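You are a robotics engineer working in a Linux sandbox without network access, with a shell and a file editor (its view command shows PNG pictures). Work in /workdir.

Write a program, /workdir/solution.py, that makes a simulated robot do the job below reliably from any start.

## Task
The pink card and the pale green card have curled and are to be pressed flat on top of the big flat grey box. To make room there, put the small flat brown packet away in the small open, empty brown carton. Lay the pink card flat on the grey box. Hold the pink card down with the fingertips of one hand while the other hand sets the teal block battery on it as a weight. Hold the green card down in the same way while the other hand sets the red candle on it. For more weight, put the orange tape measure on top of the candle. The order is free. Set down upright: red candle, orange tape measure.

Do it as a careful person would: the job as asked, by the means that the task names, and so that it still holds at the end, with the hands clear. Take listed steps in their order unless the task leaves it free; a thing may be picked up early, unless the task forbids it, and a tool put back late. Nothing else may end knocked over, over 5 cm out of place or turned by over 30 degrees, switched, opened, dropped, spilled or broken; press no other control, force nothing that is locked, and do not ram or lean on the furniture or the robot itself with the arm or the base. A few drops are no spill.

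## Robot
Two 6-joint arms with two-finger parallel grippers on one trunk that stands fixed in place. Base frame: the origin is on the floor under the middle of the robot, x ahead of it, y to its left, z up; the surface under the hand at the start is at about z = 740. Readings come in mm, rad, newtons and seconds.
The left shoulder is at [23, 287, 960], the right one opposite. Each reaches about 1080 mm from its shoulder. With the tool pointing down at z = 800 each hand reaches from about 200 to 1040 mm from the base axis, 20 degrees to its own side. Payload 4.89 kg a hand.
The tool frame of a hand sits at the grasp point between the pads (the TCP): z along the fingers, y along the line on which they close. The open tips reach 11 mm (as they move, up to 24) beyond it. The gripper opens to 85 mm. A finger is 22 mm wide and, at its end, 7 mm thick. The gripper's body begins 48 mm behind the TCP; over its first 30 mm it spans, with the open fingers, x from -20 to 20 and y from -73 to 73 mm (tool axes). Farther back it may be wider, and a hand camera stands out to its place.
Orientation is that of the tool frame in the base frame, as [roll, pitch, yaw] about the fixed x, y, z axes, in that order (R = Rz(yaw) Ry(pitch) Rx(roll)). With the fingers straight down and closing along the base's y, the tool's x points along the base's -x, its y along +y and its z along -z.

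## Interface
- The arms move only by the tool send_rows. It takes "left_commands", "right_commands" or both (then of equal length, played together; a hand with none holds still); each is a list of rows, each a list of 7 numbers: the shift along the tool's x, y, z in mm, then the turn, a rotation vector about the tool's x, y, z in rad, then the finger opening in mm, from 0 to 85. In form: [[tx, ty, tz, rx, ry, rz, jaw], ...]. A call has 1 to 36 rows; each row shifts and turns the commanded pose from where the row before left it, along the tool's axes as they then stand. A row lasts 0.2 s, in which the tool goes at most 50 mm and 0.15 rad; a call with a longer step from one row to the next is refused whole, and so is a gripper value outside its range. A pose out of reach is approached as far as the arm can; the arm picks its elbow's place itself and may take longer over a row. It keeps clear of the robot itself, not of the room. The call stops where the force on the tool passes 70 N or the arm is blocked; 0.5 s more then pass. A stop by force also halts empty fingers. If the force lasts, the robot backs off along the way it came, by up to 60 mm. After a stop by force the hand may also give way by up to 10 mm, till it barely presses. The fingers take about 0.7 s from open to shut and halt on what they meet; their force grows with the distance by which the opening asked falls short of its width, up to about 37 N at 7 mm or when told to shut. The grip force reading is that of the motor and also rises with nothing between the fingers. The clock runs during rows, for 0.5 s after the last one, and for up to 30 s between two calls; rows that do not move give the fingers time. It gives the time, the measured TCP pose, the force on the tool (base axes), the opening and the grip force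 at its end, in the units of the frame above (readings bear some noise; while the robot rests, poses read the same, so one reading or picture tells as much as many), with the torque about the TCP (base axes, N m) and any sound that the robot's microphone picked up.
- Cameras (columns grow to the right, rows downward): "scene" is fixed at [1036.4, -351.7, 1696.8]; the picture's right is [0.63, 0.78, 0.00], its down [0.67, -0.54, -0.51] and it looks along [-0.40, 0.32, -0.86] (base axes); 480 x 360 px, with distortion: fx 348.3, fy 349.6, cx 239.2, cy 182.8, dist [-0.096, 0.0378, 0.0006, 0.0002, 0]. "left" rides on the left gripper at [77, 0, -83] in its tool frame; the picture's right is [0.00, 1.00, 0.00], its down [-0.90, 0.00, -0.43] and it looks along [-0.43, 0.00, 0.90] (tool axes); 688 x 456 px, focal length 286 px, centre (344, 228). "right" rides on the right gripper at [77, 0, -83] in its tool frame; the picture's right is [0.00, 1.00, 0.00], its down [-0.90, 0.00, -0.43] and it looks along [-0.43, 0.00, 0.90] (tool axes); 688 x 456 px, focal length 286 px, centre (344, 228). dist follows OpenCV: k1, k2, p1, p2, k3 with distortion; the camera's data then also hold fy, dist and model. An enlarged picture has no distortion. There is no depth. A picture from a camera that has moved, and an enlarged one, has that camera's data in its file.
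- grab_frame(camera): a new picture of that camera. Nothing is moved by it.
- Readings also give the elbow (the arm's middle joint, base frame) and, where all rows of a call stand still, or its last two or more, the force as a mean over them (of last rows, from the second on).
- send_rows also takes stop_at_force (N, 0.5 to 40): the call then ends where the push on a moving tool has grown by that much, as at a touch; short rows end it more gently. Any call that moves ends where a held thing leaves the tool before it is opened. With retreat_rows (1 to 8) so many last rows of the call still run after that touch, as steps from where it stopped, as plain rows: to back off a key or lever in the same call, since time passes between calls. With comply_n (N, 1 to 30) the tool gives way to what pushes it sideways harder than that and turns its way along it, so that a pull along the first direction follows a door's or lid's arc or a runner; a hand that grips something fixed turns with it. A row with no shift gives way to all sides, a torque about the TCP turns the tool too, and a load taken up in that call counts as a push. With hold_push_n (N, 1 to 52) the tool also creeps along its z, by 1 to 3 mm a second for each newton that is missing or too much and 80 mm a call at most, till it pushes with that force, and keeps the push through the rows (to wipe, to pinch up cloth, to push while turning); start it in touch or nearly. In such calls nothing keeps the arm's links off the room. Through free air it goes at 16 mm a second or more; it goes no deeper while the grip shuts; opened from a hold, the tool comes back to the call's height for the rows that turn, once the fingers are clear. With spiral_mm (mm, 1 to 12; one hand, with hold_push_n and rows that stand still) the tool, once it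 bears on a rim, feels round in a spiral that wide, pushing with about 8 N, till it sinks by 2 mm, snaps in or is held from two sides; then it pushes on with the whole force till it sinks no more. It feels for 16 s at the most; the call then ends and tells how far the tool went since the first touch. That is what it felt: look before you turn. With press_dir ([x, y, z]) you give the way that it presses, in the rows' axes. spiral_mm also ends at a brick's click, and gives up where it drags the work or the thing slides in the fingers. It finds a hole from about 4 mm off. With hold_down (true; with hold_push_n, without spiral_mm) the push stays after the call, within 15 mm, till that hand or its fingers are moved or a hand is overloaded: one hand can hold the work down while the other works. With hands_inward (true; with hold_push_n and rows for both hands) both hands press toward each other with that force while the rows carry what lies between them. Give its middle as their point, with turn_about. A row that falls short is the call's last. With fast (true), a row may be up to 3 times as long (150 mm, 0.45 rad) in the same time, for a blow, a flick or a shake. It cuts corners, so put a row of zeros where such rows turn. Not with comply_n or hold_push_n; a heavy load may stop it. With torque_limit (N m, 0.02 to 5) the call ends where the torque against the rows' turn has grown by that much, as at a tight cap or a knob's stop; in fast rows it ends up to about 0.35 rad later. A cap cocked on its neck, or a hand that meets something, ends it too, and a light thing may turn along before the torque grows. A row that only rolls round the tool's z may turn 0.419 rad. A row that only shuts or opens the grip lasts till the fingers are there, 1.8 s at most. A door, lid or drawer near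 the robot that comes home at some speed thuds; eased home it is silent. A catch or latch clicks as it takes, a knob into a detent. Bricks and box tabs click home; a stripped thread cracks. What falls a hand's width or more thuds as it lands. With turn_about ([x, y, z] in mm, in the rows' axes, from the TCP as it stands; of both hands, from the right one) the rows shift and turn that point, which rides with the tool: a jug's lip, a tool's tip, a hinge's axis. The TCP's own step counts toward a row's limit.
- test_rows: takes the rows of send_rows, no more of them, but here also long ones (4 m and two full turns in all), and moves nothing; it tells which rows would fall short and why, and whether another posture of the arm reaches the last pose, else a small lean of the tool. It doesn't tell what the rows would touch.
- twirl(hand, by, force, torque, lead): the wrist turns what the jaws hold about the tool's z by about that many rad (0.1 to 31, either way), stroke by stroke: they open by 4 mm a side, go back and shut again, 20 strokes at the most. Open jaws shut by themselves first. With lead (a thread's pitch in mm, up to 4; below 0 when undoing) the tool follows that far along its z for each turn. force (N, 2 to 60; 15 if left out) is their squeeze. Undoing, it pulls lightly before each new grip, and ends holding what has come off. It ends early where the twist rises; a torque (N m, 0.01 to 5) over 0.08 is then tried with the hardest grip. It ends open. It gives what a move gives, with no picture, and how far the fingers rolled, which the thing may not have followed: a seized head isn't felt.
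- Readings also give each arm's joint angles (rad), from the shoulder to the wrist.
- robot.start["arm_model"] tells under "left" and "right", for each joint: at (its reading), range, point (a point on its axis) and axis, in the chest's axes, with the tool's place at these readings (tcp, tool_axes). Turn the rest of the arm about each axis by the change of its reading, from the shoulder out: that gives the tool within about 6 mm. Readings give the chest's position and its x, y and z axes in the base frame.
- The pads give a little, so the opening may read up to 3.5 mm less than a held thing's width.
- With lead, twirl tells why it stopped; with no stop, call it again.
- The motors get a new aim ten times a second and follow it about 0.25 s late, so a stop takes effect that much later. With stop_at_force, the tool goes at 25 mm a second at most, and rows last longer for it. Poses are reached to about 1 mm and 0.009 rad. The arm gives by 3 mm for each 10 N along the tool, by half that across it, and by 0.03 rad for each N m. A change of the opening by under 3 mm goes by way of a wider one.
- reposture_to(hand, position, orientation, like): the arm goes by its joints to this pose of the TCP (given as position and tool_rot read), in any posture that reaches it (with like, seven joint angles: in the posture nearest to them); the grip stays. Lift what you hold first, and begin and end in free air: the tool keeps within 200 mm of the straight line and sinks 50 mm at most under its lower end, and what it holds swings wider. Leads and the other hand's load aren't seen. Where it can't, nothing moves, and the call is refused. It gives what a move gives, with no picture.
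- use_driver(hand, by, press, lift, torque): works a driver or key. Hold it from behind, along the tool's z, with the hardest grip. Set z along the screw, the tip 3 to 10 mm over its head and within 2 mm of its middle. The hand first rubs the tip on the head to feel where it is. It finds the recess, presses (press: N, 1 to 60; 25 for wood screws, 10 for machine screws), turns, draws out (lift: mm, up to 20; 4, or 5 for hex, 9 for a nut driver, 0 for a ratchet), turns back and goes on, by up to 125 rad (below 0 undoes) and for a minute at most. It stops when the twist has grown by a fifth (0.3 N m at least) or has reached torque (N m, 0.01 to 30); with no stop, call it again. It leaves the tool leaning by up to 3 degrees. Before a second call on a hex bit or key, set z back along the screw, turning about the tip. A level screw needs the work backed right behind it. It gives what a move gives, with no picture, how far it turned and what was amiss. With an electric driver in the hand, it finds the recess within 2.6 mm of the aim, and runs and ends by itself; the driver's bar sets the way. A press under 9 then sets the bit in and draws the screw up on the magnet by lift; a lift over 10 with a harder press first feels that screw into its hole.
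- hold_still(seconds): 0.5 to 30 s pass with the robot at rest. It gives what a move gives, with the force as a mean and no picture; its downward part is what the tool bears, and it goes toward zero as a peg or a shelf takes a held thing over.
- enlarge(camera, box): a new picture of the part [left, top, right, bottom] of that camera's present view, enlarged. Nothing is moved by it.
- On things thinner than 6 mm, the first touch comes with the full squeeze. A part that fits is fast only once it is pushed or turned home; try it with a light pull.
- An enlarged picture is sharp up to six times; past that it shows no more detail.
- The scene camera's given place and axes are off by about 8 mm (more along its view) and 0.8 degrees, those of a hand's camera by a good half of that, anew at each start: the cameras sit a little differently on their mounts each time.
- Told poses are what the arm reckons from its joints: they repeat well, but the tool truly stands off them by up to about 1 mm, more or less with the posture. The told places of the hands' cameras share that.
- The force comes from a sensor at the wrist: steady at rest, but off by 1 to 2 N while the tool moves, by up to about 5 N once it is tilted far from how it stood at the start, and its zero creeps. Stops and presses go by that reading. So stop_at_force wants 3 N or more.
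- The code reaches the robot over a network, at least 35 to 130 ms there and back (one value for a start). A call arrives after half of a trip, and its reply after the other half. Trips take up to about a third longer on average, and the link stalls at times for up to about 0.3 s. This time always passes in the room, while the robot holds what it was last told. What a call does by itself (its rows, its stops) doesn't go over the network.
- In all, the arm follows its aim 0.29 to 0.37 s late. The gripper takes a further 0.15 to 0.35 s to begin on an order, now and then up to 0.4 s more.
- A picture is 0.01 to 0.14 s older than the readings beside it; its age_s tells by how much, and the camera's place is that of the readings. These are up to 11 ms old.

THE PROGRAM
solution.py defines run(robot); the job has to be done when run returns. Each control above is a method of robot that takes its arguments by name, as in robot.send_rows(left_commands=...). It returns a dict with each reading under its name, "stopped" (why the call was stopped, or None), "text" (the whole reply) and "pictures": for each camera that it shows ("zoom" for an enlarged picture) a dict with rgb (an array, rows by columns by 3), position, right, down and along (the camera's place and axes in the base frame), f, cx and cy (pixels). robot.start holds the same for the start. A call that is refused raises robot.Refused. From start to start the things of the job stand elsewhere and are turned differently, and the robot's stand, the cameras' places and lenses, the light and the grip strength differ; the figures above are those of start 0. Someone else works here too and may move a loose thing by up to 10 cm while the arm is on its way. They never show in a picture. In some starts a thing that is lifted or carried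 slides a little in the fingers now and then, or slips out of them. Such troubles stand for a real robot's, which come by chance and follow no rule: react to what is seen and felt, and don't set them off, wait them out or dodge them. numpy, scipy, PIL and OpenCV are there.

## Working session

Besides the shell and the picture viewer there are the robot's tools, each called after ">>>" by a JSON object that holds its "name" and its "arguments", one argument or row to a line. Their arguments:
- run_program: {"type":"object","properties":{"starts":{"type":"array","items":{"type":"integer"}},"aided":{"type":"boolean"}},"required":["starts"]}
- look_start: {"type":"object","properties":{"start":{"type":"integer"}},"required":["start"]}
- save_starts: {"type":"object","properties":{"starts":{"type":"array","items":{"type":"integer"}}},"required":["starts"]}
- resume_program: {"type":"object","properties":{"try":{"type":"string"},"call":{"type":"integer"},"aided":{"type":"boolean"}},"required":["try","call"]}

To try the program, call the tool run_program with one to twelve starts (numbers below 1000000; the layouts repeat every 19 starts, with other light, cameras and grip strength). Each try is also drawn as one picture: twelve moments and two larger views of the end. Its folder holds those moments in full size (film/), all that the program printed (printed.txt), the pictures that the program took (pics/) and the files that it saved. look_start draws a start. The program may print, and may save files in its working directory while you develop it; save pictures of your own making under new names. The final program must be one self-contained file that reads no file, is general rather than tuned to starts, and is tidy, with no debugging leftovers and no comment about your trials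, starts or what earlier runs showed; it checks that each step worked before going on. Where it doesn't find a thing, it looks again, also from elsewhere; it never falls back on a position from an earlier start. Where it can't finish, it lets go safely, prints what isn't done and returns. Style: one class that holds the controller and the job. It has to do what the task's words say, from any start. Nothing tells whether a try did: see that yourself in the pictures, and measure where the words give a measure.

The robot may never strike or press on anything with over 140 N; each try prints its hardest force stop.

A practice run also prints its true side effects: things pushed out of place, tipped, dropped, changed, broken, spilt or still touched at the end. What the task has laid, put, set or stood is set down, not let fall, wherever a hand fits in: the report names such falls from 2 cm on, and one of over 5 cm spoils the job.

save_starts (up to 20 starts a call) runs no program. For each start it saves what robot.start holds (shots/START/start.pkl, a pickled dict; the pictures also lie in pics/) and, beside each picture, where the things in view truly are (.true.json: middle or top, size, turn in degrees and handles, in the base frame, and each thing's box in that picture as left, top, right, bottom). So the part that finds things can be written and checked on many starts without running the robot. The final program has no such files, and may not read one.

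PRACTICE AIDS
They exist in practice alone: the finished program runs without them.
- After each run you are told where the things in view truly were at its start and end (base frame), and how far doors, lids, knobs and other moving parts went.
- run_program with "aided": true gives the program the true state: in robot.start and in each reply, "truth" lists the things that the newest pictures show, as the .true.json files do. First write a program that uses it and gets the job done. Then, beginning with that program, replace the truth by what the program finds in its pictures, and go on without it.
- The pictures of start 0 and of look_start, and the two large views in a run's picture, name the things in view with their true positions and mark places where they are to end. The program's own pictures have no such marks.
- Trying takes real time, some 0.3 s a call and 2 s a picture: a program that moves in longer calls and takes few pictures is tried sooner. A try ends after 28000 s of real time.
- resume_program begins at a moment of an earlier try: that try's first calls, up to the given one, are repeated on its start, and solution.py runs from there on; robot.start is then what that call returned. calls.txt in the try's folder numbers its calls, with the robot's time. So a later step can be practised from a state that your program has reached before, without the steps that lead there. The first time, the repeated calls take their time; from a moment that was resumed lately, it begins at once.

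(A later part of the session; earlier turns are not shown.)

```bash
cd /workdir; sed -n 1,460p dev/core.py
```

```text
"""Presses two cards flat on the grey box under weights, after clearing the box.

Lengths are in mm, angles in rad, poses are 4 x 4 matrices in the base frame.
"""
from functools import cache, partial
from itertools import islice, product
from operator import itemgetter

import cv2
import numpy as np
from scipy import ndimage
from scipy.optimize import least_squares
from scipy.sparse import coo_matrix
from scipy.sparse.csgraph import dijkstra
from scipy.spatial import cKDTree
from scipy.spatial.transform import Rotation

inv, norm, deg = np.linalg.inv, np.linalg.norm, np.radians
COST = itemgetter(0)

# The robot: link lengths, the stand, and the balls (x, y, z, radius) that enclose each link.
SIDE = {"left": 1, "right": -1}
OTHER = {"left": "right", "right": "left"}
SHOULDER = np.array([60.0, 420.0, 960.0])
UPPER_ARM, FOREARM, WRIST_OFFSET, WRIST, HAND = 425.0, 392.0, 134.0, 100.0, 242.0
STAND = [((40, 0, 760), (240, 1100, 76)), ((10, 0, 1300), (50, 50, 1100))]
SHOULDER_BALLS = [(0, 0, -110, 68), (0, 0, -50, 62), (0, 0, 5, 64), (0, -70, 0, 62), (0, -150, 0, 64)]
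UPPER_BALLS = [(0, -138, z, 50) for z in range(70, 400, 71)] + [(0, -150, 425, 64), (0, -70, 425, 60)]
FORE_BALLS = ([(0, -7, 0, 60)] + [(0, -7, z, 56 - z / 56) for z in range(56, 350, 56)]
              + [(0, 12, 392, 46), (0, -30, 392, 45), (0, -80, 392, 43)])
WRIST_BALLS = [(-18, 0, 0, 46), (45, 0, 0, 44)]
HAND_BALLS = [(0, 0, -260, 46), (0, 0, -212, 44), (0, 0, -165, 44), (0, 0, -120, 44),
              (0, 18, -76, 24), (0, -18, -76, 24), (52, 0, -108, 14), (82, 0, -94, 23)]
SHOULDER_END, UPPER_END, FORE_END, ARM, FINGERS = np.cumsum(
    [len(part) for part in (SHOULDER_BALLS, UPPER_BALLS, FORE_BALLS, WRIST_BALLS, HAND_BALLS)])
PADS = 12
TIGHTEST_ELBOW, TIGHTEST_WRIST = 2.77, 2.5
FINGER_HALF_WIDTH = 11.0
CAMERA = np.array([77.0, 0.0, -83.0])
DOWN = np.diag([-1.0, 1.0, -1.0, 1.0])

# The things: size (long, across, high), corner radius, and ranges of hue, saturation and brightness.
TABLE = 740.0
BOX, CARTON, WALL = np.array([300.0, 260.0, 90.0]), np.array([200.0, 110.0, 100.0]), 4.0
BOX_TOP, CARTON_RIM = TABLE + BOX[2], TABLE + CARTON[2]
THINGS = {
    "packet": dict(size=(105, 60, 18), round=0, colour=((20, 40), (0.22, 0.60), (0.55, 9))),
    "pink card": dict(size=(127, 76, 2), round=0, colour=((-110, -12), (0.16, 0.60), (0.50, 9))),
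    "green card": dict(size=(127, 76, 1), round=0, colour=((110, 200), (0.06, 0.24), (0.50, 9))),
    "battery": dict(size=(45, 26, 17), round=2, colour=((168, 212), (0.22, 1), (0.25, 9))),
    "candle": dict(size=(60, 60, 70), round=2, colour=((-20, 12), (0.42, 1), (0.15, 9))),
    "tape measure": dict(size=(60, 35, 68), round=11, colour=((18, 42), (0.60, 1), (0.38, 9))),
}
CARDBOARD, CARTON_INSIDE = ((5, 44), (0.38, 1), (0.02, 9)), ((12, 44), (0.50, 1), (0.06, 0.55))
SHADED_PACKET = ((20, 40), (0.40, 0.75), (0.12, 0.6))
BASES = {"battery": "pink card", "candle": "green card", "tape measure": "candle"}
RIM_POINTS = 48
TRIES = 6
DARING = (1.0, 1.3, 1.7, 2.2)

# Where a hand looks from to map the table: x, y to its own side, z, forward tilt and turn in degrees.
SURVEY = [(450, 220, 1290, -15, 0), (360, 290, 1320, -10, -20), (460, 370, 1290, -15, 15),
          (380, 460, 1320, -5, -10), (480, 550, 1300, -5, 10), (590, 540, 1320, 15, 0),
          (710, 470, 1300, 25, -20), (620, 380, 1320, 20, 10), (740, 290, 1300, 25, -10),
          (620, 210, 1300, 10, -25)]
MAP_ORIGIN, MAP_SHAPE, MAP_CELL = np.array([200.0, -1200.0, 740.0]), (144, 300, 70), 8.0


def shift(x=0.0, y=0.0, z=0.0):
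    """Pure shifts; the arguments may be arrays."""
    offset = np.stack(np.broadcast_arrays(x, y, z), -1)
    pose = np.zeros(offset.shape[:-1] + (4, 4)) + np.eye(4)
    pose[..., :3, 3] = offset
    return pose


def turn(axis, angle):
    """Pure turns about axis 0, 1 or 2; the angle may be an array."""
    pose = np.zeros(np.shape(angle) + (4, 4)) + np.eye(4)
    i, j = (axis + 1) % 3, (axis + 2) % 3
    pose[..., i, i] = pose[..., j, j] = np.cos(angle)
    pose[..., j, i], pose[..., i, j] = np.sin(angle), -np.sin(angle)
    return pose


def screw(six):
    """The pose given by a shift and a rotation vector."""
    pose = shift(*six[:3])
    pose[:3, :3] = Rotation.from_rotvec(six[3:]).as_matrix()
    return pose


def pointing(yaw, tilt):
    """Tool axes with a level closing line and the fingers tilted from straight down toward yaw."""
    return turn(2, yaw) @ turn(1, -np.asarray(tilt)) @ DOWN


def place(pose, points):
    """Points given in the frame of a pose (or of many poses), in the base frame."""
    return np.asarray(points) @ np.swapaxes(pose[..., :3, :3], -1, -2) + pose[..., None, :3, 3]


def combinations(*values):
    """Every combination of the values, as one flat array for each argument."""
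    return [a.ravel() for a in np.meshgrid(*values, indexing="ij")]


def box_distance(points, pose, size):
    """Signed distance from points to a box."""
    beyond = np.abs((points - pose[:3, 3]) @ pose[:3, :3]) - np.asarray(size) / 2
    return norm(np.maximum(beyond, 0), axis=-1) + np.minimum(beyond.max(-1), 0)


def ball_distance(balls, others):
    """For each ball, the gap to the nearest of the others."""
    a, b = balls[..., :3], np.swapaxes(others, -1, -2)
    squared = (a * a).sum(-1, keepdims=True) - 2 * a @ b[..., :3, :] + (b[..., :3, :] ** 2).sum(-2, keepdims=True)
    return (np.sqrt(np.maximum(squared, 0)) - b[..., 3:, :]).min(-1) - balls[..., 3]


def screened(eye, points, solids):
    """Which points are hidden from an eye by one of the boxes."""
    poses, sizes = (np.array(part, float) for part in zip(*solids))
    start = place(inv(poses), [eye])
    way, half = place(inv(poses), points) - start + 1e-9, sizes[:, None] / 2 + 2
    faces = np.array([-half - start, half - start]) / way
    enter, leave = faces.min(0).max(-1), faces.max(0).min(-1)
    return ((enter < leave) & (leave > 0) & (enter < 1 - 10 / norm(way, axis=-1))).any(0)


def bulky(balls):
    """An arm's balls with the wide berth that the robot gives its elbow."""
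    balls = balls.copy()
    balls[..., UPPER_END - 2:UPPER_END + 1, 3] += 25
    return balls


def fingertip(gap):
    """How far the fingertips reach beyond the TCP at an opening."""
    return np.sqrt(57.15 ** 2 - (gap / 2 - 4.9) ** 2) - 32.6


def way_in(name):
    """How far the tool goes along the fingers as it comes to a thing or leaves it."""
    return 39 + 0.55 * THINGS[name]["size"][2]


@cache
def corners(name):
    """Points whose convex hull is the thing, in its own frame."""
    half, radius = np.array(THINGS[name]["size"]) / 2, THINGS[name]["round"]
    if name == "candle":
        angle, z = combinations(np.arange(24) * np.pi / 12, [1 - half[2], half[2] - 1])
        return np.stack([half[0] * np.cos(angle), half[0] * np.sin(angle), z], -1)
    signs = np.array(list(product((-1, 1), repeat=3)))
    if not radius:
        return signs * half
    outward = np.array(list(product((0, 1), repeat=3))[1:])
    return (signs[:, None] * (half - radius + radius * outward / norm(outward, axis=1)[:, None])).reshape(-1, 3)


def lattice(name):
    """Five by five by five points that fill a thing, in its own frame."""
    return np.transpose(combinations(*[np.linspace(-0.5, 0.5, 5)] * 3)) * THINGS[name]["size"]


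def stance(name, pose):
    """For a thing that rests on any of its sides: level axes in its own frame, and its size along them."""
    up = 2 if name == "packet" else np.abs(pose[2, :3]).argmax()
    level = np.eye(4)[:, [(up + 1) % 3, (up + 2) % 3, up, 3]] @ np.diag([1, *[np.sign(pose[2, up])] * 2, 1])
    return level, np.abs(THINGS[name]["size"] @ level[:3, :3])


class CardPresser:
    """Controls both arms and does the job. A step that goes wrong raises RuntimeError."""

    def __init__(self, robot):
        self.robot = robot
        self.reading = dict(robot.start)
        self.limits = {hand: np.delete(robot.start["arm_model"][hand]["range"], 2, axis=0) for hand in SIDE}
        for limits in self.limits.values():
            limits[2, 1], limits[4] = TIGHTEST_ELBOW, (-TIGHTEST_WRIST, TIGHTEST_WRIST)
        self.snags = {hand: [] for hand in SIDE}
        self.jaw = {hand: 85.0 for hand in SIDE}
        self.held = {hand: None for hand in SIDE}
        self.mount = {hand: np.eye(4) for hand in SIDE}
        self.white = {}
        self.at = {}
        self.origin = {}
        self.box = self.carton = self.clutter = self.litter = None
        self.walls = []
        self.centre = np.array([450.0, 0.0])
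        self.front, self.edge = 300.0, 0.0
        self.rounds = 0
        self.daring = 1.0
        self.done = set()

    # ---------------------------------------------------------------- the arms' geometry

    def tool(self, hand):
        pose = shift(*self.reading[hand + "_position"])
        pose[:3, :3] = Rotation.from_euler("xyz", self.reading[hand + "_tool_rot"]).as_matrix()
        return pose

    def joints(self, hand):
        return np.delete(self.reading[hand + "_joint angles"], 2)

    def gap(self, hand):
        return float(np.clip(self.reading[hand + "_finger_gap"], 0, 85))

    @staticmethod
    def links(hand, q):
        """Poses of the shoulder, upper arm, forearm, wrist and tool."""
        side, q = SIDE[hand], np.moveaxis(q, -1, 0)
        shoulder = shift(*SHOULDER * (1, side, 1)) @ turn(2, -side * q[0])
        upper = shoulder @ turn(1, q[1])
        fore = upper @ shift(z=UPPER_ARM) @ turn(1, q[2])
        wrist = fore @ shift(0, -side * WRIST_OFFSET, FOREARM) @ turn(1, -q[3])
        flange = wrist @ shift(WRIST) @ turn(0, side * (q[4] - np.pi / 2)) @ turn(2, side * q[5])
        return shoulder, upper, fore, wrist, flange @ DOWN @ shift(z=HAND)

    @staticmethod
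    def solve(hand, pose, flip=1):
        """Joint angles for tool poses, with the wrist bent one way (flip 1) or the other (-1); NaN out of reach."""
        side = SIDE[hand]
        x, y, z = np.moveaxis(pose[..., :3, 3] - HAND * pose[..., :3, 2] - SHOULDER * (1, side, 1), -1, 0)
        with np.errstate(invalid="ignore"):
            heading = np.arctan2(y, x) + side * np.arcsin(WRIST_OFFSET / np.hypot(x, y))
            m = turn(2, -heading) @ pose @ DOWN
            pitch = np.arctan2(flip * m[..., 0, 2], flip * m[..., 2, 2])
            out = np.sqrt(x * x + y * y - WRIST_OFFSET ** 2) - WRIST * np.cos(pitch)
            up = z + WRIST * np.sin(pitch)
            elbow = np.arccos((out ** 2 + up ** 2 - UPPER_ARM ** 2 - FOREARM ** 2) / (2 * UPPER_ARM * FOREARM))
            lift = np.arctan2(out, up) - np.arctan2(FOREARM * np.sin(elbow), UPPER_ARM + FOREARM * np.cos(elbow))
            return np.stack([-side * heading, lift, elbow, (lift + elbow - pitch + 1.3) % (2 * np.pi) - 1.3,
                             flip * np.arccos(side * m[..., 1, 2]),
                             side * np.arctan2(flip * m[..., 1, 0], flip * m[..., 1, 1])], -1)

    @staticmethod
    def finger_balls(gap):
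        """Balls round the finger linkages and, last, the pads, in the tool frame."""
        half, tip = gap / 2, fingertip(gap)
        swing = 0.718 - np.arcsin((half - 4.9) / 57.15)
        knuckle = np.array([0, 30.6 + 31.7 * np.cos(swing - 0.12), -84 + 31.7 * np.sin(swing - 0.12), 10])
        joint = np.array([0, half + 26, tip - 50, 11])
        links = [knuckle, (2 * knuckle + joint) / 3, (knuckle + 2 * joint) / 3, joint]
        links += [(x, half + 8, tip - 46, 10) for x in (-10, 10)]
        links += [(x, half / 2 + 10, tip / 2 - 62, 10) for x in (-10, 10)]
        pads = [(x * (11 - r), half + r, tip - back, r) for x in (-1, 1) for back, r in ((4, 4), (16, 7), (30, 7))]
        return np.vstack([np.array(part) * (1, side, 1, 1) for part in (links, pads) for side in (-1, 1)])

    def balls(self, hand, q=None, gap=None):
        """Balls that enclose an arm, for one posture or many; by default as it stands."""
        frames = self.links(hand, self.joints(hand) if q is None else q)
        gripper = np.vstack([HAND_BALLS, self.finger_balls(self.gap(hand) if gap is None else gap)])
        parts = [np.array(part) * (1, SIDE[hand], 1, 1)
                 for part in (SHOULDER_BALLS, UPPER_BALLS, FORE_BALLS, WRIST_BALLS, gripper)]
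        centres = np.concatenate([place(frame, part[:, :3]) for frame, part in zip(frames, parts)], -2)
        radii = np.broadcast_to(np.vstack(parts)[:, 3:], centres.shape[:-1] + (1,))
        return np.concatenate([centres, radii], -1)

    def loads(self):
        """Poses of the things in the hands."""
        return {load[0]: self.tool(hand) @ inv(load[1]) for hand, load in self.held.items() if load}

    def load_balls(self, hand, q=None):
        """Balls on the outline of what the hand holds."""
        name, grasp = self.held[hand]
        points = np.array(list(product((-0.47, 0, 0.47), repeat=3))) * THINGS[name]["size"]
        centres = place(self.links(hand, self.joints(hand) if q is None else q)[-1] @ inv(grasp), points)
        return np.concatenate([centres, np.full(centres.shape[:-1] + (1,), 4.0)], -1)

    def body(self, hand):
        """Balls round an arm as it stands, with its load."""
        return np.vstack([bulky(self.balls(hand))] + ([self.load_balls(hand)] if self.held[hand] else []))

    # ---------------------------------------------------------------- clearance

    def solids(self, things):
        """Poses and sizes of all that has a known shape."""
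        box = [] if self.box is None else [(self.box @ shift(z=-BOX[2] / 2), BOX)]
        return (box + [(shift(*middle), size) for middle, size in STAND]
                + [(self.carton @ pose, size) for pose, size in self.walls]
                + [(pose, THINGS[name]["size"]) for name, pose in things.items()])

    def without(self, name):
        return {other: pose for other, pose in self.at.items() if other != name}

    def room(self, balls, things=None):
        """Gaps from balls to the mapped clutter, and to the surfaces whose shape is known.

        Tall clutter counts as taller still, since thin parts on its top escape the map.
        """
        points, radii = balls[..., :3], balls[..., 3]
        cells = np.moveaxis((points - MAP_ORIGIN) / MAP_CELL, -1, 0)
        cells[2] -= np.interp(points[..., 2] - TABLE, (220, 300), (0, 40 / self.daring ** 2)) / MAP_CELL
        clutter = ndimage.map_coordinates(self.clutter, cells, order=1, mode="nearest")
        above, beyond = points[..., 2] - TABLE, np.maximum(self.edge - points[..., 0], 0)
        known = np.where(beyond > 0, np.minimum(np.hypot(beyond, np.maximum(above, 0)), above + 60), above)
        for pose, size in self.solids(self.at if things is None else things):
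            near = (np.abs(points - pose[:3, 3]) < np.abs(pose[:3, :3]) @ size / 2 + 110).all(-1)
            known[near] = np.minimum(known[near], box_distance(points[near], pose, size))
        return clutter - radii, known - radii

    def self_room(self, hand, q):
        """How much farther than the robot demands the wrist and the open hand stay from their own arm and shoulder."""
        balls = self.balls(hand, q, 85.0)
        outer = balls[:, FORE_END - 3:]
        return np.min([ball_distance(outer, balls[:, :SHOULDER_END]).min(1) - 38,
                       ball_distance(outer, balls[:, SHOULDER_END:UPPER_END]).min(1) - 30,
                       ball_distance(balls[:, ARM + 2:FINGERS], balls[:, UPPER_END:FORE_END - 3]).min(1) - 18,
                       norm(balls[:, ARM, :2] - SHOULDER[:2] * (1, SIDE[hand]), axis=1) - WRIST_OFFSET - 35], 0)

    def risk(self, hand, q, gap, things=None, others=None, touch=False, spare=0.0, loaded=False):
        """How near each posture comes to anything: near 0 is roomy, 1 is tight.

        With touch the pads are meant to meet something; spare widens the margins.
        """
        balls, terms = self.balls(hand, q, gap)[:, :-PADS if touch else None], [-self.self_room(hand, q)[:, None] / 3]
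        if loaded:
            load = self.load_balls(hand, q)
            terms.append((20 - ball_distance(load, balls[:, :FORE_END]).min(1, keepdims=True)) / 8)
            balls = np.hstack([balls, load])
        if others is not None:
            terms.append((18 + spare / 2 - ball_distance(bulky(balls), others).min(1, keepdims=True)) / 10)
        moving = balls[:, SHOULDER_END + 2:]
        size = np.clip(moving[0, :, 3], 4, 45)
        clutter, known = self.room(moving, things)
        terms += [(size / 8 + spare - clutter) / (6 + size / 3) + np.maximum(-3 - clutter, 0) / 5,
                  (np.minimum(0.75 * size - 4.5, 10) + spare - known) / (0.6 + size / 4)]
        return np.exp(np.minimum(3 * np.hstack(terms), 60)).sum(1) ** (1 / 3)

    def wariness(self, hand, q):
        """A cost for postures like those in which the arm has been stopped."""
        return sum((8 * np.exp(-np.abs(q - snag).sum(-1) / 0.5) for snag in self.snags[hand]), np.zeros(q.shape[:-1]))

    def rate(self, hand, poses, gap, penalty=0.0, after=None, haste=0.04, **how):
        """Rates runs of tool poses (step, option) that follow on a posture, each with the wrist bent both ways.

        Haste is the cost of each rad to go. Returns the usable runs, best first, as (cost, option, postures).
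        """
        penalty = np.broadcast_to(penalty, poses.shape[1])
        options = np.flatnonzero(penalty < np.inf)
        q = np.concatenate([self.solve(hand, poses[:, options], flip) for flip in (1, -1)], 1)
        options = np.tile(options, 2)
        low, high = self.limits[hand].T
        slack = np.minimum(q - low, high - q)
        slack[..., 2] = np.minimum(slack[..., 2], q[..., 2] - 0.2)
        slack[..., 4] = np.minimum(slack[..., 4], np.abs(q[..., 4]) - 0.25)
        slack = slack.min((0, 2))
        usable = np.flatnonzero((slack > 0.05) & (np.ptp(q, axis=0).max(-1) < 1.2))
        after = self.joints(hand) if after is None else after
        cost = (penalty[options] + 0.6 * np.exp(-slack / 0.15) + haste * np.abs(q[0] - after).sum(-1)
                + 0.3 * (q[0, :, 4] < 0) + 0.4 * (q[0, :, 4] * after[4] < 0) + np.maximum(q[0, :, 0] - 0.5, 0))
        worst = np.zeros(len(cost))
        for step in q[::-1]:
            if len(usable):
                worst[usable] = np.maximum(worst[usable], self.risk(hand, step[usable], gap, **how))
                usable = usable[worst[usable] < 1.5 * self.daring]
        cost += 2 * worst * (1 + worst) + self.wariness(hand, q).max(0)
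        return [(cost[i], options[i], q[:, i]) for i in usable[np.argsort(cost[usable])]]

    # ---------------------------------------------------------------- moving

    def rows(self, hand, poses):
        steps = inv(np.concatenate([self.tool(hand)[None], poses[:-1]])) @ poses
        return np.c_[steps[:, :3, 3], Rotation.from_matrix(steps[:, :3, :3]).as_rotvec(),
                     np.full(len(steps), self.jaw[hand])]

    def send(self, paths, **options):
        """Moves the hands through the poses given for each; returns why it was stopped, or None."""
        for first in range(0, len(next(iter(paths.values()))), 35):
            part = {hand: poses[max(first - 1, 0):first + 35] for hand, poses in paths.items()}
            lengths = {hand: norm(poses[-1, :3, 3] - self.tool(hand)[:3, 3]) for hand, poses in part.items()}
            reply = self.robot.send_rows(**{hand + "_commands": self.rows(hand, poses).tolist()
                                            for hand, poses in part.items()}, **options)
            self.reading.update(reply)
            for hand in SIDE:
                self.check_load(hand, part.get(hand, self.tool(hand)[None]))
            if reply["stopped"]:
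                return reply["stopped"]
            for hand, poses in part.items():
                if norm(poses[-1, :3, 3] - self.tool(hand)[:3, 3]) > 6 + 0.02 * lengths[hand]:
                    self.snag(hand, "it fell short")
        return None

    def snag(self, hand, reason):
        """Notes the posture in which an arm did not get on, and gives the step up."""
        self.snags[hand].append(self.joints(hand))
        raise RuntimeError(f"the {hand} arm did not arrive: {reason}")

    def gripping(self, hand):
        return self.gap(hand) > self.jaw[hand] + 1.2

    def check_load(self, hand, path):
        """Notices a thing that has left the fingers, and takes it to lie under where they were a second before.

        A packet lost over the carton counts as being in it unless it turns up elsewhere.
        """
        if self.held[hand] and not self.gripping(hand):
            (name, grasp), reached = self.held[hand], norm(path - self.tool(hand), axis=(1, 2)).argmin()
            spot = (path[max(reached - 6, 0)] @ inv(grasp))[:3, 3]
            level = BOX_TOP if self.on_box(spot) else TABLE
            self.at[name], self.held[hand] = shift(*spot[:2], level + THINGS[name]["size"][2] / 2), None
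            if name == "packet" and self.in_carton(margin=60.0):
                self.done.add(name)
            self.set_jaw(hand, self.jaw[hand] + 15)
            raise RuntimeError(f"the {name} slipped out of the fingers")

    def line(self, hand, goal, step=25.0, **options):
        """Moves the tool straight to a pose; returns why it was stopped, or None."""
        start = self.tool(hand)
        way = goal[:3, 3] - start[:3, 3]
        spin = Rotation.from_matrix(start[:3, :3].T @ goal[:3, :3]).as_rotvec()
        count = int(max(norm(way) / step, norm(spin) / 0.08)) + 1
        poses = [shift(*way * k) @ start @ screw(np.r_[0, 0, 0, spin * k]) for k in np.arange(1, count + 1) / count]
        return self.send({hand: np.array(poses)}, **options)

    def reach(self, hand, goal, step=25.0):
        """A straight move that has to arrive."""
        stopped = self.line(hand, goal, step)
        if stopped:
            self.snag(hand, stopped)

    def set_jaw(self, hand, opening):
        self.jaw[hand] = float(np.clip(opening, 0, 85))
        return self.send({hand: self.tool(hand)[None]})

    def sample(self, hand, route, step):
        """Postures along straight stretches in joint space, no more than a row apart."""
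        dense = np.vstack([np.linspace(a, b, 80) for a, b in zip(route, route[1:])])
        poses = self.links(hand, dense)[-1]
        moves = inv(poses[:-1]) @ poses[1:]
        effort = np.max([norm(moves[:, :3, 3], axis=1) / step,
                         Rotation.from_matrix(moves[:, :3, :3]).magnitude() / (0.003 * step),
                         np.abs(np.diff(dense, axis=0)).max(1) / (0.004 * step)], 0)
        along = np.r_[0, np.cumsum(effort + 1e-9)]
        marks = np.linspace(0, along[-1], int(along[-1]) + 2)
        return np.stack([np.interp(marks, along, column) for column in dense.T], -1)

    def price(self, hand, start, end, joining=True):
        """The cost of a straight stretch in joint space.

        It may be tight only while it leads out of a tight start or, when joining, into a tight end.
        A wrist that passes straight gets more room, and a load is kept over the table, low but well clear of things.
        """
        q, loaded = self.sample(hand, [start, end], 20.0), bool(self.held[hand])
        gap = max(self.gap(hand), 0 if loaded else self.jaw[hand])
        spare = 7 + 35 * np.exp(-(q[:, 4:5] / 0.25) ** 2)
        risks = self.risk(hand, q, gap, others=self.body(OTHER[hand]), spare=spare, loaded=loaded)
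        allowed = np.maximum(np.minimum.accumulate(risks), joining * np.minimum.accumulate(risks[::-1])[::-1])
        if (risks > np.maximum(1.15 * allowed, 1)).any():
            return np.inf
        costs = 1 + 10 * np.minimum(risks, 2) ** 2 + 10 * self.wariness(hand, q)
        costs += np.maximum(self.links(hand, q)[-1][:, 2, 3] - 1350, 0) / 30
        if loaded:
            load = self.load_balls(hand, q)
            x, _, z = load[..., :3].mean(1).T
            costs += np.maximum(z - BOX_TOP, 0) / 20 + np.maximum(self.front - x, 0) / 4
            costs += 60 * np.exp(-np.min(self.room(load), (0, 2)) / 15)
```

```bash
cd /workdir; sed -n 460,860p dev/core.py
```

```text
            costs += 60 * np.exp(-np.min(self.room(load), (0, 2)) / 15)
        return costs.sum()

    def detours(self, hand, q):
        """Postures with the tool drawn back, lifted, drawn in or swung up from this one."""
        pose, (low, high) = self.links(hand, q)[-1], self.limits[hand].T
        inward = SHOULDER[:2] * (1, SIDE[hand]) - pose[:2, 3]
        back, up = combinations([0, 0.25], [35, 70, 105, 160, 240, 340])
        poses = np.vstack([shift(*np.outer(inward, back), up) @ pose, pose @ shift(z=[-60])])
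        postures = [*self.solve(hand, poses, np.sign(q[4])), *(q - (0, k, 0, k, 0, 0) for k in (0.3, 0.7))]
        return [p for p in postures if np.all((low < p) & (p < high)) and np.abs(p - q).max() < 1.5]

    def shorten(self, hand, way):
        """The cheapest way through some of the corners and midpoints of a way, with its cost."""
        stops = way[:1] + [q for a, b in zip(way, way[1:]) for q in ((a + b) / 2, b)]
        best = [(0.0, stops[:1])]
        for q in stops[1:]:
            best.append(min([(cost + self.price(hand, part[-1], q), part + [q]) for cost, part in best], key=COST))
        return best[-1] if best[-1][0] < np.inf else (np.inf, way)

    def route(self, hand, goal, search=True):
        """Corner postures of a clear way to a goal posture, or None.

        Ways grow from both ends by plain detours and, if none of them join and a search is wanted, at random.
        """
        def grow(tree, cost, way, q):
            cost += self.price(hand, way[-1], q, joining=False)
            if cost < np.inf:
                tree.append((cost, way + [q]))
            return cost < np.inf

        def join(outs, backs, tries):
            pairs = [(first + last + 25 * np.abs(out[-1] - back[-1])[:3].sum(), first + last, out, back)
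                     for (first, out), (last, back) in product(outs, backs)]
            for _, cost, out, back in sorted(pairs, key=COST)[:tries]:
                cost += self.price(hand, out[-1], back[-1])
                if cost < np.inf:
                    yield cost, out + back[::-1]

        trees = [(0.0, [self.joints(hand)])], [(0.0, [goal])]
        for tree in trees:
            for q in self.detours(hand, tree[0][1][0]):
                grow(tree, *tree[0], q)
        found, chance = list(islice(join(*trees, 200), 12)), np.random.default_rng(0)
        low, high = self.limits[hand].T
        for k in range(600 if search and not found else 0):
            tree, other = trees[k % 2], trees[1 - k % 2]
            cost, way = min([tree[i] for i in chance.integers(len(tree), size=2)], key=COST)
            offset = chance.normal((0, -0.1, 0, 0, 0, 0), (0.4, 0.3, 0.4, 0.6, 0.5, 0.8))
            offset += (other[0][1][0] - way[-1]) / 3
            if grow(tree, cost, way, np.clip(way[-1] + chance.uniform(0.1, 1) * offset, low + 0.05, high - 0.05)):
                ends = (other, tree[-1:]) if k % 2 else (tree[-1:], other)
                found += [self.shorten(hand, way) for _, way in islice(join(*ends, 3), 1)]
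            if len(found) == 4:
                break
        return min(found, key=COST)[1] if found else None

    def travel(self, hand, goal, then=(), alone=False):
        """Takes an arm to a posture by a clear way.

        Unless it is to go alone, the other arm first makes room for it and for the postures in then.
        """
        other, needed, way = OTHER[hand], np.vstack([goal, *then]), None
        direct = self.sample(hand, [self.joints(hand), goal], 60.0) if self.held[hand] else needed
        if alone or self.apart(hand, np.vstack([direct, needed])) > 35:
            way = self.route(hand, goal, search=alone)
        for mover in () if alone else (other, hand, other):
            if way is None:
                self.make_way(mover, needed if mover == other else None)
                way = self.route(hand, goal) if self.apart(hand, needed) > 20 else None
        if way is None:
            self.snags[hand].append(goal)
            raise RuntimeError(f"there is no clear way for the {hand} arm")
        self.follow(hand, way)

    def apart(self, hand, postures):
        """The least gap between an arm in these postures and the other as it stands."""
        return ball_distance(bulky(self.balls(hand, postures, 85.0)), self.body(OTHER[hand])).min()

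    def make_way(self, hand, needed=None):
        """Draws an arm back to its own side, well clear of the postures that the other needs.

        A load goes no farther than it has to.
        """
        other, loaded = OTHER[hand], bool(self.held[hand])
        if loaded:
            x, y, z, yaw = combinations([-90, 0, 90], [0, 80, 160, 260], [0, 70, 140, 240], [-0.8, 0, 0.8])
            poses = turn(2, yaw) @ self.tool(hand)
            poses[:, :3, 3] = self.tool(hand)[:3, 3] + np.c_[x, SIDE[hand] * y, z]
            penalty = norm([x, y, 1.5 * z], axis=0) / 250 + np.maximum(self.front - poses[:, 0, 3], 0) / 20
        else:
            x, y, z, yaw = combinations([280, 380, 480], np.arange(250, 800, 110), [1020, 1140, 1260],
                                        np.arange(-2, 3) * 0.8)
            poses, penalty = shift(x, SIDE[hand] * y, z) @ pointing(yaw, 0), np.abs(y - 450) / 1000
        postures = [self.joints(other)] if needed is None else self.sample(other, [self.joints(other), *needed], 120.0)
        swept = bulky(self.balls(other, np.array(postures)))[:, SHOULDER_END:FINGERS + 4].reshape(-1, 4)
        how = dict(haste=0.5, spare=8.0, loaded=True) if loaded else dict(spare=25.0)
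        options = self.rate(hand, poses[None], self.gap(hand), penalty, **how)
        spots = []
        for cost, _, (q,) in options[:150]:
            apart = ball_distance(bulky(self.balls(hand, q))[SHOULDER_END:], swept).min()
            spots.append((cost + np.exp((60 - apart) / 25), q))
        spots = [q for _, q in sorted(spots, key=COST)]
        for q, search in [(q, False) for q in spots[:5]] + [(q, True) for q in spots[:2]]:
            way = self.route(hand, q, search)
            if way is not None:
                self.follow(hand, way)
                return

    def follow(self, hand, way):
        """Runs a way in rows, slowly with a load."""
        q = self.sample(hand, way, 20.0 if self.held[hand] else 40.0)[1:]
        stopped = self.send({hand: self.links(hand, q)[-1]})
        if stopped or np.abs(self.joints(hand) - q[-1]).max() > 0.15:
            self.snag(hand, stopped or "it took another posture")

    # ---------------------------------------------------------------- pictures

    def snap(self, hand):
        """A picture of a hand's camera, with its pose and the pixels that the robot leaves free."""
        return self.as_view(hand, self.robot.grab_frame(camera=hand)["pictures"][hand])

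    def as_view(self, hand, picture):
        told = np.eye(4)
        told[:3] = np.stack([picture[key] for key in ("right", "down", "along", "position")], 1)
        lens = np.array([[picture["f"], 0, picture["cx"] - 0.5], [0, picture["f"], picture["cy"] - 0.5], [0, 0, 1]])
        view = dict(hand=hand, rgb=picture["rgb"], told=told, pose=told @ self.mount[hand], lens=lens, blobs={})
        hidden = np.zeros(view["rgb"].shape[:2], np.uint8)
        for balls, own in ((self.balls(hand)[FINGERS:], True), (self.balls(OTHER[hand]), False)):
            pixels, depths = self.project(view, balls[:, :3])
            for pixel, depth, radius in zip(pixels, depths, balls[:, 3]):
                if depth > radius:
                    cv2.circle(hidden, pixel.astype(int).tolist(), int(lens[0, 0] * (1.1 * radius + 3) / depth), 1, -1)
            if own:
                hidden = np.maximum.accumulate(hidden, axis=0)
                hidden[-32:] = 1
        view["free"] = 1 - hidden
        view["inner"] = cv2.erode(view["free"], np.ones((7, 7)), borderType=cv2.BORDER_CONSTANT, borderValue=0)
        return view

    @staticmethod
    def project(view, points):
        """Pixels and depths of points."""
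        seen = (points - view["pose"][:3, 3]) @ view["pose"][:3, :3] @ view["lens"].T
        return seen[..., :2] / np.maximum(seen[..., 2:], 1), seen[..., 2]

    @staticmethod
    def ground(view, pixel, height):
        """Where the ray of a pixel meets a height."""
        ray = view["pose"][:3, :3] @ inv(view["lens"]) @ np.r_[pixel, 1]
        return view["pose"][:3, 3] + ray * (height - view["pose"][2, 3]) / min(ray[2], -1e-3)

    def balance(self, hand, views):
        """Takes what is nearly grey in a camera's pictures as its white."""
        pixels = np.vstack([view["rgb"][::6, ::6].reshape(-1, 3) for view in views]).astype(float)
        top = pixels.max(1)
        grey = pixels[(np.ptp(pixels, axis=1) < 0.28 * top) & (top > 70) & (top < 245)]
        self.white[hand] = np.median(grey / grey.mean(1, keepdims=True), 0) * np.median(grey)

    def shades(self, view, rgb):
        """Hue, saturation and brightness of pixels of a view."""
        hsv = cv2.cvtColor((rgb / self.white[view["hand"]]).astype(np.float32), cv2.COLOR_RGB2HSV)
        hsv[..., 0] = (hsv[..., 0] + 130) % 360 - 130
        return hsv

    def coloured(self, view, colour):
        """The free pixels within ranges of hue, saturation and brightness."""
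        if "hsv" not in view:
            view["hsv"] = self.shades(view, cv2.GaussianBlur(view["rgb"].astype(np.float32), (0, 0), 1.0))
        low, high = np.array(colour, float).T
        return cv2.inRange(view["hsv"], low, high) & view["free"]

    @staticmethod
    def probe(image, pixels):
        """An image's values at a grid of pixels."""
        return cv2.remap(image, pixels.astype(np.float32), None, cv2.INTER_LINEAR)

    def blobs(self, view, name):
        """Outlines of the patches that have a thing's colour. A packet that has fallen may lie in the shade."""
        if name not in view["blobs"]:
            mask = self.coloured(view, THINGS[name]["colour"])
            if name == "packet" and name in self.origin:
                mask = (mask | self.coloured(view, SHADED_PACKET)) & ~self.carton_pixels(view, self.carton, 6)
            mask = cv2.morphologyEx(mask, cv2.MORPH_OPEN, np.ones((3, 3)))
            mask = cv2.morphologyEx(mask, cv2.MORPH_CLOSE, np.ones((5, 5)))
            outlines = cv2.findContours(mask, cv2.RETR_EXTERNAL, cv2.CHAIN_APPROX_NONE)[0]
            view["blobs"][name] = [outline[:, 0] for outline in outlines if cv2.contourArea(outline) > 30]
        return view["blobs"][name]

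    # ---------------------------------------------------------------- finding things

    def rim(self, view, points, solids):
        """Points spread round the outline of a convex shape, as far as a view shows it, and the outward normals."""
        pixels, depth = self.project(view, points)
        if depth.min() < 25:
            return points[:0], pixels[:0]
        ring = cv2.convexHull(pixels.astype(np.float32), returnPoints=False)[:, 0]
        ring = np.r_[ring, ring[0]]
        sides = np.diff(pixels[ring], axis=0)
        ends = np.r_[0, np.cumsum(norm(sides, axis=1))]
        marks = (np.arange(RIM_POINTS) + 0.5) / RIM_POINTS * ends[-1]
        rim = np.stack([np.interp(marks, ends, column) for column in points[ring].T], -1)
        normals = sides[np.searchsorted(ends, marks) - 1, ::-1] * (1, -1)
        shown = self.probe(view["inner"], self.project(view, rim)[0][None])[0] > 0
        shown &= ~screened(view["pose"][:3, 3], rim, solids)
        return rim[shown], normals[shown] / norm(normals[shown], axis=1)[:, None]

    def trace(self, view, name, pose, reach, solids):
        """Searches across a thing's outline for where its hue really ends.

        Returns a row for each point: its place, the outward direction, how far out the edge is, how plain it is
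        (0 to 1), and how far off it may well be.
        """
        points, normals = self.rim(view, place(pose, corners(name)), solids)
        if not len(points):
            return np.zeros((0, 9))
        pixels, depth = self.project(view, points)
        scale = depth / view["lens"][0, 0]
        steps = np.linspace(-1, 1, 41) * np.maximum(1.25 * reach / scale, 12)[:, None]
        grid = pixels[:, None] + steps[..., None] * normals[:, None]
        grid = grid[:, :, None] + np.arange(-1, 2)[:, None] * (normals[:, None, None, ::-1] * (1.5, -1.5))
        colours = self.probe(view["rgb"], grid.reshape(len(points), -1, 2)).reshape(grid.shape[:3] + (3,)).mean(2)
        hue, saturation, light = np.moveaxis(self.shades(view, colours), -1, 0)
        (low, high), (faint, _), _ = THINGS[name]["colour"]
        tint = saturation * light / (light + 0.08) * np.clip(1 - np.maximum(low - hue, hue - high) / 8, 0, 1)
        contrast = (tint[:, 2:-6] - tint[:, 6:-2]) / (tint[:, 8:] + 0.03 + faint / 4)
        contrast = np.maximum(contrast, 0) * self.probe(view["inner"], grid[:, 4:-4, 1])
        offsets = steps[:, 4:-4] * scale[:, None]
        found = np.arange(len(points)), (np.sqrt(contrast) / (1 + (1.5 * offsets / reach) ** 2)).argmax(1)
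        outward = np.c_[normals, -((pixels - view["lens"][:2, 2]) * normals).sum(1) / view["lens"][0, 0]]
        return np.c_[points, outward @ view["pose"][:3, :3].T, offsets[found],
                     np.clip(2.5 * contrast[found] - 0.5, 0, 1), 2.0 + 1.2 * scale]

    def fit(self, name, views, pose, spread, axes=np.eye(3), slack=25.0):
        """Fits a thing's outline to the views, shifting and turning it by about spread along the axes.

        Returns the merit and the pose. A view adds 0.4 if all of the outline lies on an edge, and more for lettering.
        """
        solids = self.solids({other: where for other, where in {**self.at, **self.loads()}.items() if other != name})
        if name == "packet" and name in self.origin:
            solids.append((self.carton @ shift(z=-CARTON[2] / 2), CARTON))
        frame, x = shift(*pose[:3, 3]), np.zeros(6)
        frame[:3, :3] = axes
        rest = inv(frame) @ pose
        for reach in np.geomspace(slack, 5, 7) if np.any(spread) else ():
            rows = np.vstack([self.trace(view, name, pose, reach, solids) for view in views])
            points, outward, (offsets, plain, doubt) = rows[:, :3], rows[:, 3:6], rows[:, 6:].T
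            slopes = np.c_[outward @ axes, np.cross(points - pose[:3, 3], outward) @ axes] * spread
            wanted = offsets + slopes @ x
            for width in (reach, reach / 2, reach / 3, reach / 3):
                weighted = slopes.T * plain / doubt ** 2 / (1 + ((wanted - slopes @ x) / width) ** 2) ** 2
                x = np.linalg.solve(weighted @ slopes + np.eye(6), weighted @ wanted)
            pose = frame @ screw(x * spread) @ rest
        merit = 0.0
        for view in views:
            offsets, plain, doubt = self.trace(view, name, pose, 6.0, solids)[:, 6:].T
            merit += max((plain / (1 + (offsets / doubt) ** 4) - 0.6).sum() / RIM_POINTS, -0.1)
            if name == "battery" and max(self.lettering(view, pose @ turn(0, roll)) for roll in (0, np.pi)) > 0:
                merit += 0.25
        return merit, pose

    def on_box(self, point):
        return bool((np.abs(place(inv(self.box), [point])[0, :2]) < BOX[:2] / 2).all())

    def rests(self, name):
        """The ways a thing may rest: its axes, the height of its middle, and whether it is on the box."""
        sides = {"candle": (1,), "battery": (1, 0), "tape measure": (1, 0)}.get(name, ())
        size = np.array(THINGS[name]["size"])
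        ways = [(axes, level + np.abs(axes[2, :3]) @ size / 2, level > TABLE)
                for axes in (np.eye(4), *(turn(axis, np.pi / 2) for axis in sides)) for level in (TABLE, BOX_TOP)]
        if name == "tape measure":
            ways.append((np.eye(4), BOX_TOP + THINGS["candle"]["size"][2] + 1 + size[2] / 2, True))
        if name == "pink card":
            ways.append((turn(1, 1e-3), BOX_TOP + 20, False))
        if name == "packet" and name in self.origin:
            ways += [(turn(1, lean), TABLE + 44, False) for lean in (-0.8, 0.8)]
        return ways

    @staticmethod
    def freedom(name, pose):
        """How far a fit may shift and turn a thing: only a card or packet that lies askew may leave its level."""
        if name in ("pink card", "packet") and pose[2, 2] < 1 - 1e-9:
            return 30, 30, 25, 0.2, 0.2, 0.8
        return 30, 30, 0, 0, 0, 0 if name == "candle" and pose[2, 2] > 0.9 else 0.8

    def guesses(self, name, views, near):
        """Where the patches of a thing's colour suggest it may rest: the middle and the axes."""
        size, found = np.array(THINGS[name]["size"], float), []
        anywhere = self.box is None or name == "green card"
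        for axes, height, boxed in self.rests(name):
            spots = []
            for view in views:
                for blob in self.blobs(view, name):
                    spot = self.ground(view, (blob.min(0) + blob.max(0)) / 2, height)
                    scale = self.project(view, spot)[1] / view["lens"][0, 0]
                    area = cv2.contourArea(cv2.convexHull(blob)) * scale ** 2
                    within = norm(spot[:2] - self.centre) < 900 if near is None else norm(spot[:2] - near[:2, 3]) < 250
                    if within and 0.2 < area * size.min() / size.prod() < 2.6:
                        spots += [spot] if anywhere or self.on_box(spot) == boxed else []
            spots = np.reshape(spots, (-1, 3))
            for _ in range(3):
                if len(spots):
                    close = norm(spots[:, None] - spots, axis=-1) < 28
                    group = close[close.sum(1).argmax()]
                    found.append((group.sum(), np.median(spots[group], 0), axes))
                    spots = spots[~group]
        return [(spot, axes) for count, spot, axes in found if count > 0.3 * max(map(COST, found))]

    def possible(self, name, pose):
        """Whether a pose can be true. A leaning packet has its foot on the table and is not inside another thing."""
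        if name != "packet" or pose[2, 2] > 0.99:
            return True
        return (abs(place(pose, corners(name))[:, 2].min() - TABLE) < 12
                and all(box_distance(pose[:3, 3], *solid) > 0 for solid in self.solids(self.without(name))))

    def locate(self, name, views, near=None, least=0.3):
        """Finds a thing in the views, with more than the least merit, and notes its pose; returns that merit or 0."""
        best = (least, None)
        for spot, axes in self.guesses(name, views, near):
            chosen = [view for view in views
                      if (np.abs(self.project(view, spot)[0] / view["lens"][:2, 2] - 1) < 1.1).all()]
            chosen = sorted(chosen, key=lambda view: norm(view["pose"][:3, 3] - spot))[:6]
            spread = self.freedom(name, axes)
            for yaw in np.arange(4 if spread[5] else 1) * np.pi / 4 if chosen else ():
                merit, pose = self.fit(name, chosen, shift(*spot) @ turn(2, yaw) @ axes, spread, slack=32.0)
                likely = 1.0 if axes[2, 2] == 1 else 0.95 if name in self.origin or "card" in name else 0.6
                best = max(best, (likely * merit * self.possible(name, pose), pose), key=COST)
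        if best[1] is None:
            return 0.0
        self.at[name] = self.right_way_up(name, best[1], views, near)
        return best[0]

    def wick(self, view, pose):
        """How plainly a view shows a thin dark line over the top of the candle in this pose."""
        pixel, depth = self.project(view, place(pose, [(0, 0, THINGS["candle"]["size"][2] / 2 + 6)])[0])
        grid = pixel + np.mgrid[-9:10, -9:10].T * 0.7 * view["lens"][0, 0] / max(depth, 30)
        light = self.probe(view["rgb"], grid).max(2) + np.float32(20)
        return (1 - light / cv2.morphologyEx(light, cv2.MORPH_CLOSE, np.ones((7, 7))))[4:-4, 4:-4].max()

    def lettering(self, view, pose):
        """1 if a view shows letters in the middle of the battery's top in this pose, -1 if it is plain, else 0."""
        face = np.mgrid[-17:18, -10:11, 8:9].reshape(3, -1).T
        pixels, sight = self.project(view, place(pose, face))[0][None], view["pose"][:3, 3] - pose[:3, 3]
        teal = self.probe(self.coloured(view, THINGS["battery"]["colour"]), pixels).mean()
        if teal < 0.55 or norm(sight) > 450 or sight @ pose[:3, 2] < 0.4 * norm(sight):
            return 0
        saturation = self.shades(view, self.probe(view["rgb"], pixels))[0, :, 1]
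        pale = saturation < 0.72 * np.percentile(saturation, 80)
        return -1 if pale.mean() < 0.06 else int((np.abs(face[pale, :2].mean(0)) < (6, 3.5)).all())

    def right_way_up(self, name, pose, views, before):
        """A pose with z toward the thing's top, as told by a wick or lettering, or else the end that fell forward."""
        def evidence(pose):
            forward = pose[:3, 2] @ ((0, 0, 1) if before is None else pose[:3, 3] - place(before, [(0, 0, -200)])[0])
            mark = {"candle": self.wick, "battery": self.lettering}.get(name)
            return 0.08 * np.sign(forward) + (sum(mark(view, pose) for view in views) if mark else 0)

        if name == "packet" or pose[2, 2] > 0.5 and not (name == "battery" and name in self.origin):
            return pose
        return max(pose, pose @ turn(0, np.pi), key=evidence)

    def track(self, name, views, trust=0.08):
        """Corrects a thing's pose from new views, or finds it nearby; returns the merit, or 0 if it is not seen."""
        known = self.at[name]
        merit, pose = self.fit(name, views, known, self.freedom(name, known))
        merit *= self.possible(name, pose)
        if merit > 0.1:
            self.at[name] = self.right_way_up(name, pose, views, known)
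        return self.locate(name, views, known, max(merit + trust, 0.17)) or merit * (merit > 0.1)

    def overhead(self, view, image, xs, ys, height):
        """An image of a view laid on a level grid, and the weight that it deserves there."""
        pixels, depth = self.project(view, np.stack(np.broadcast_arrays(xs[:, None], ys, height), -1))
        u, v = np.moveaxis(pixels.astype(np.float32), -1, 0)
        weight = cv2.remap(view["inner"], u, v, cv2.INTER_NEAREST) * (depth > 50) / np.maximum(depth, 50) ** 2
        return cv2.remap(image, u, v, cv2.INTER_LINEAR), weight

    def rectangle(self, views, size, height, middle, reach, yaws):
        """The level rectangle near a point whose sides lie best on edges in the views: its pose and score."""
        cell, (long, across) = 2.0, np.round(np.asarray(size[:2]) / 4).astype(int)
        span = int((reach + norm(size[:2]) / 2) / cell) + 2
        steps = np.arange(-span, span + 1) * cell
        edges, total = 0.0, 1e-12
        for view in views:
            light = np.log(view["rgb"].astype(np.float32).mean(2) + 12)
            image, weight = self.overhead(view, light, middle[0] + steps, middle[1] + steps, height)
            gx, gy = np.gradient(cv2.GaussianBlur(image, (0, 0), 0.8))
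            edges = edges + np.stack([gx * gx, gx * gy, gy * gy], -1) * (weight / (gx * gx + gy * gy + 9e-4))[..., None]
            total = total + weight[..., None]
        edges, best = (edges / total).astype(np.float32), (-1.0, None)
        inside = np.hypot(steps[:, None], steps) <= reach
        for yaw in yaws:
            c, s = np.cos(yaw), np.sin(yaw)
            level = cv2.warpAffine(edges, cv2.getRotationMatrix2D((span, span), -np.degrees(yaw), 1), edges.shape[:2])
            ends = cv2.blur(level @ np.float32([c * c, 2 * c * s, s * s]), (2 * across + 1, 1))
            sides = cv2.blur(level @ np.float32([s * s, -2 * c * s, c * c]), (1, 2 * long + 1))
            score = sum(np.sqrt(np.roll(ends, k * long, 0).clip(0)) + np.sqrt(np.roll(sides, k * across, 1).clip(0))
                        for k in (-1, 1)) * inside / 4
            i, j = np.unravel_index(score.argmax(), score.shape)
            if score[i, j] > best[0]:
                best = (score[i, j], shift(*middle[:2], height) @ turn(2, yaw) @ shift(steps[i], steps[j]))
```

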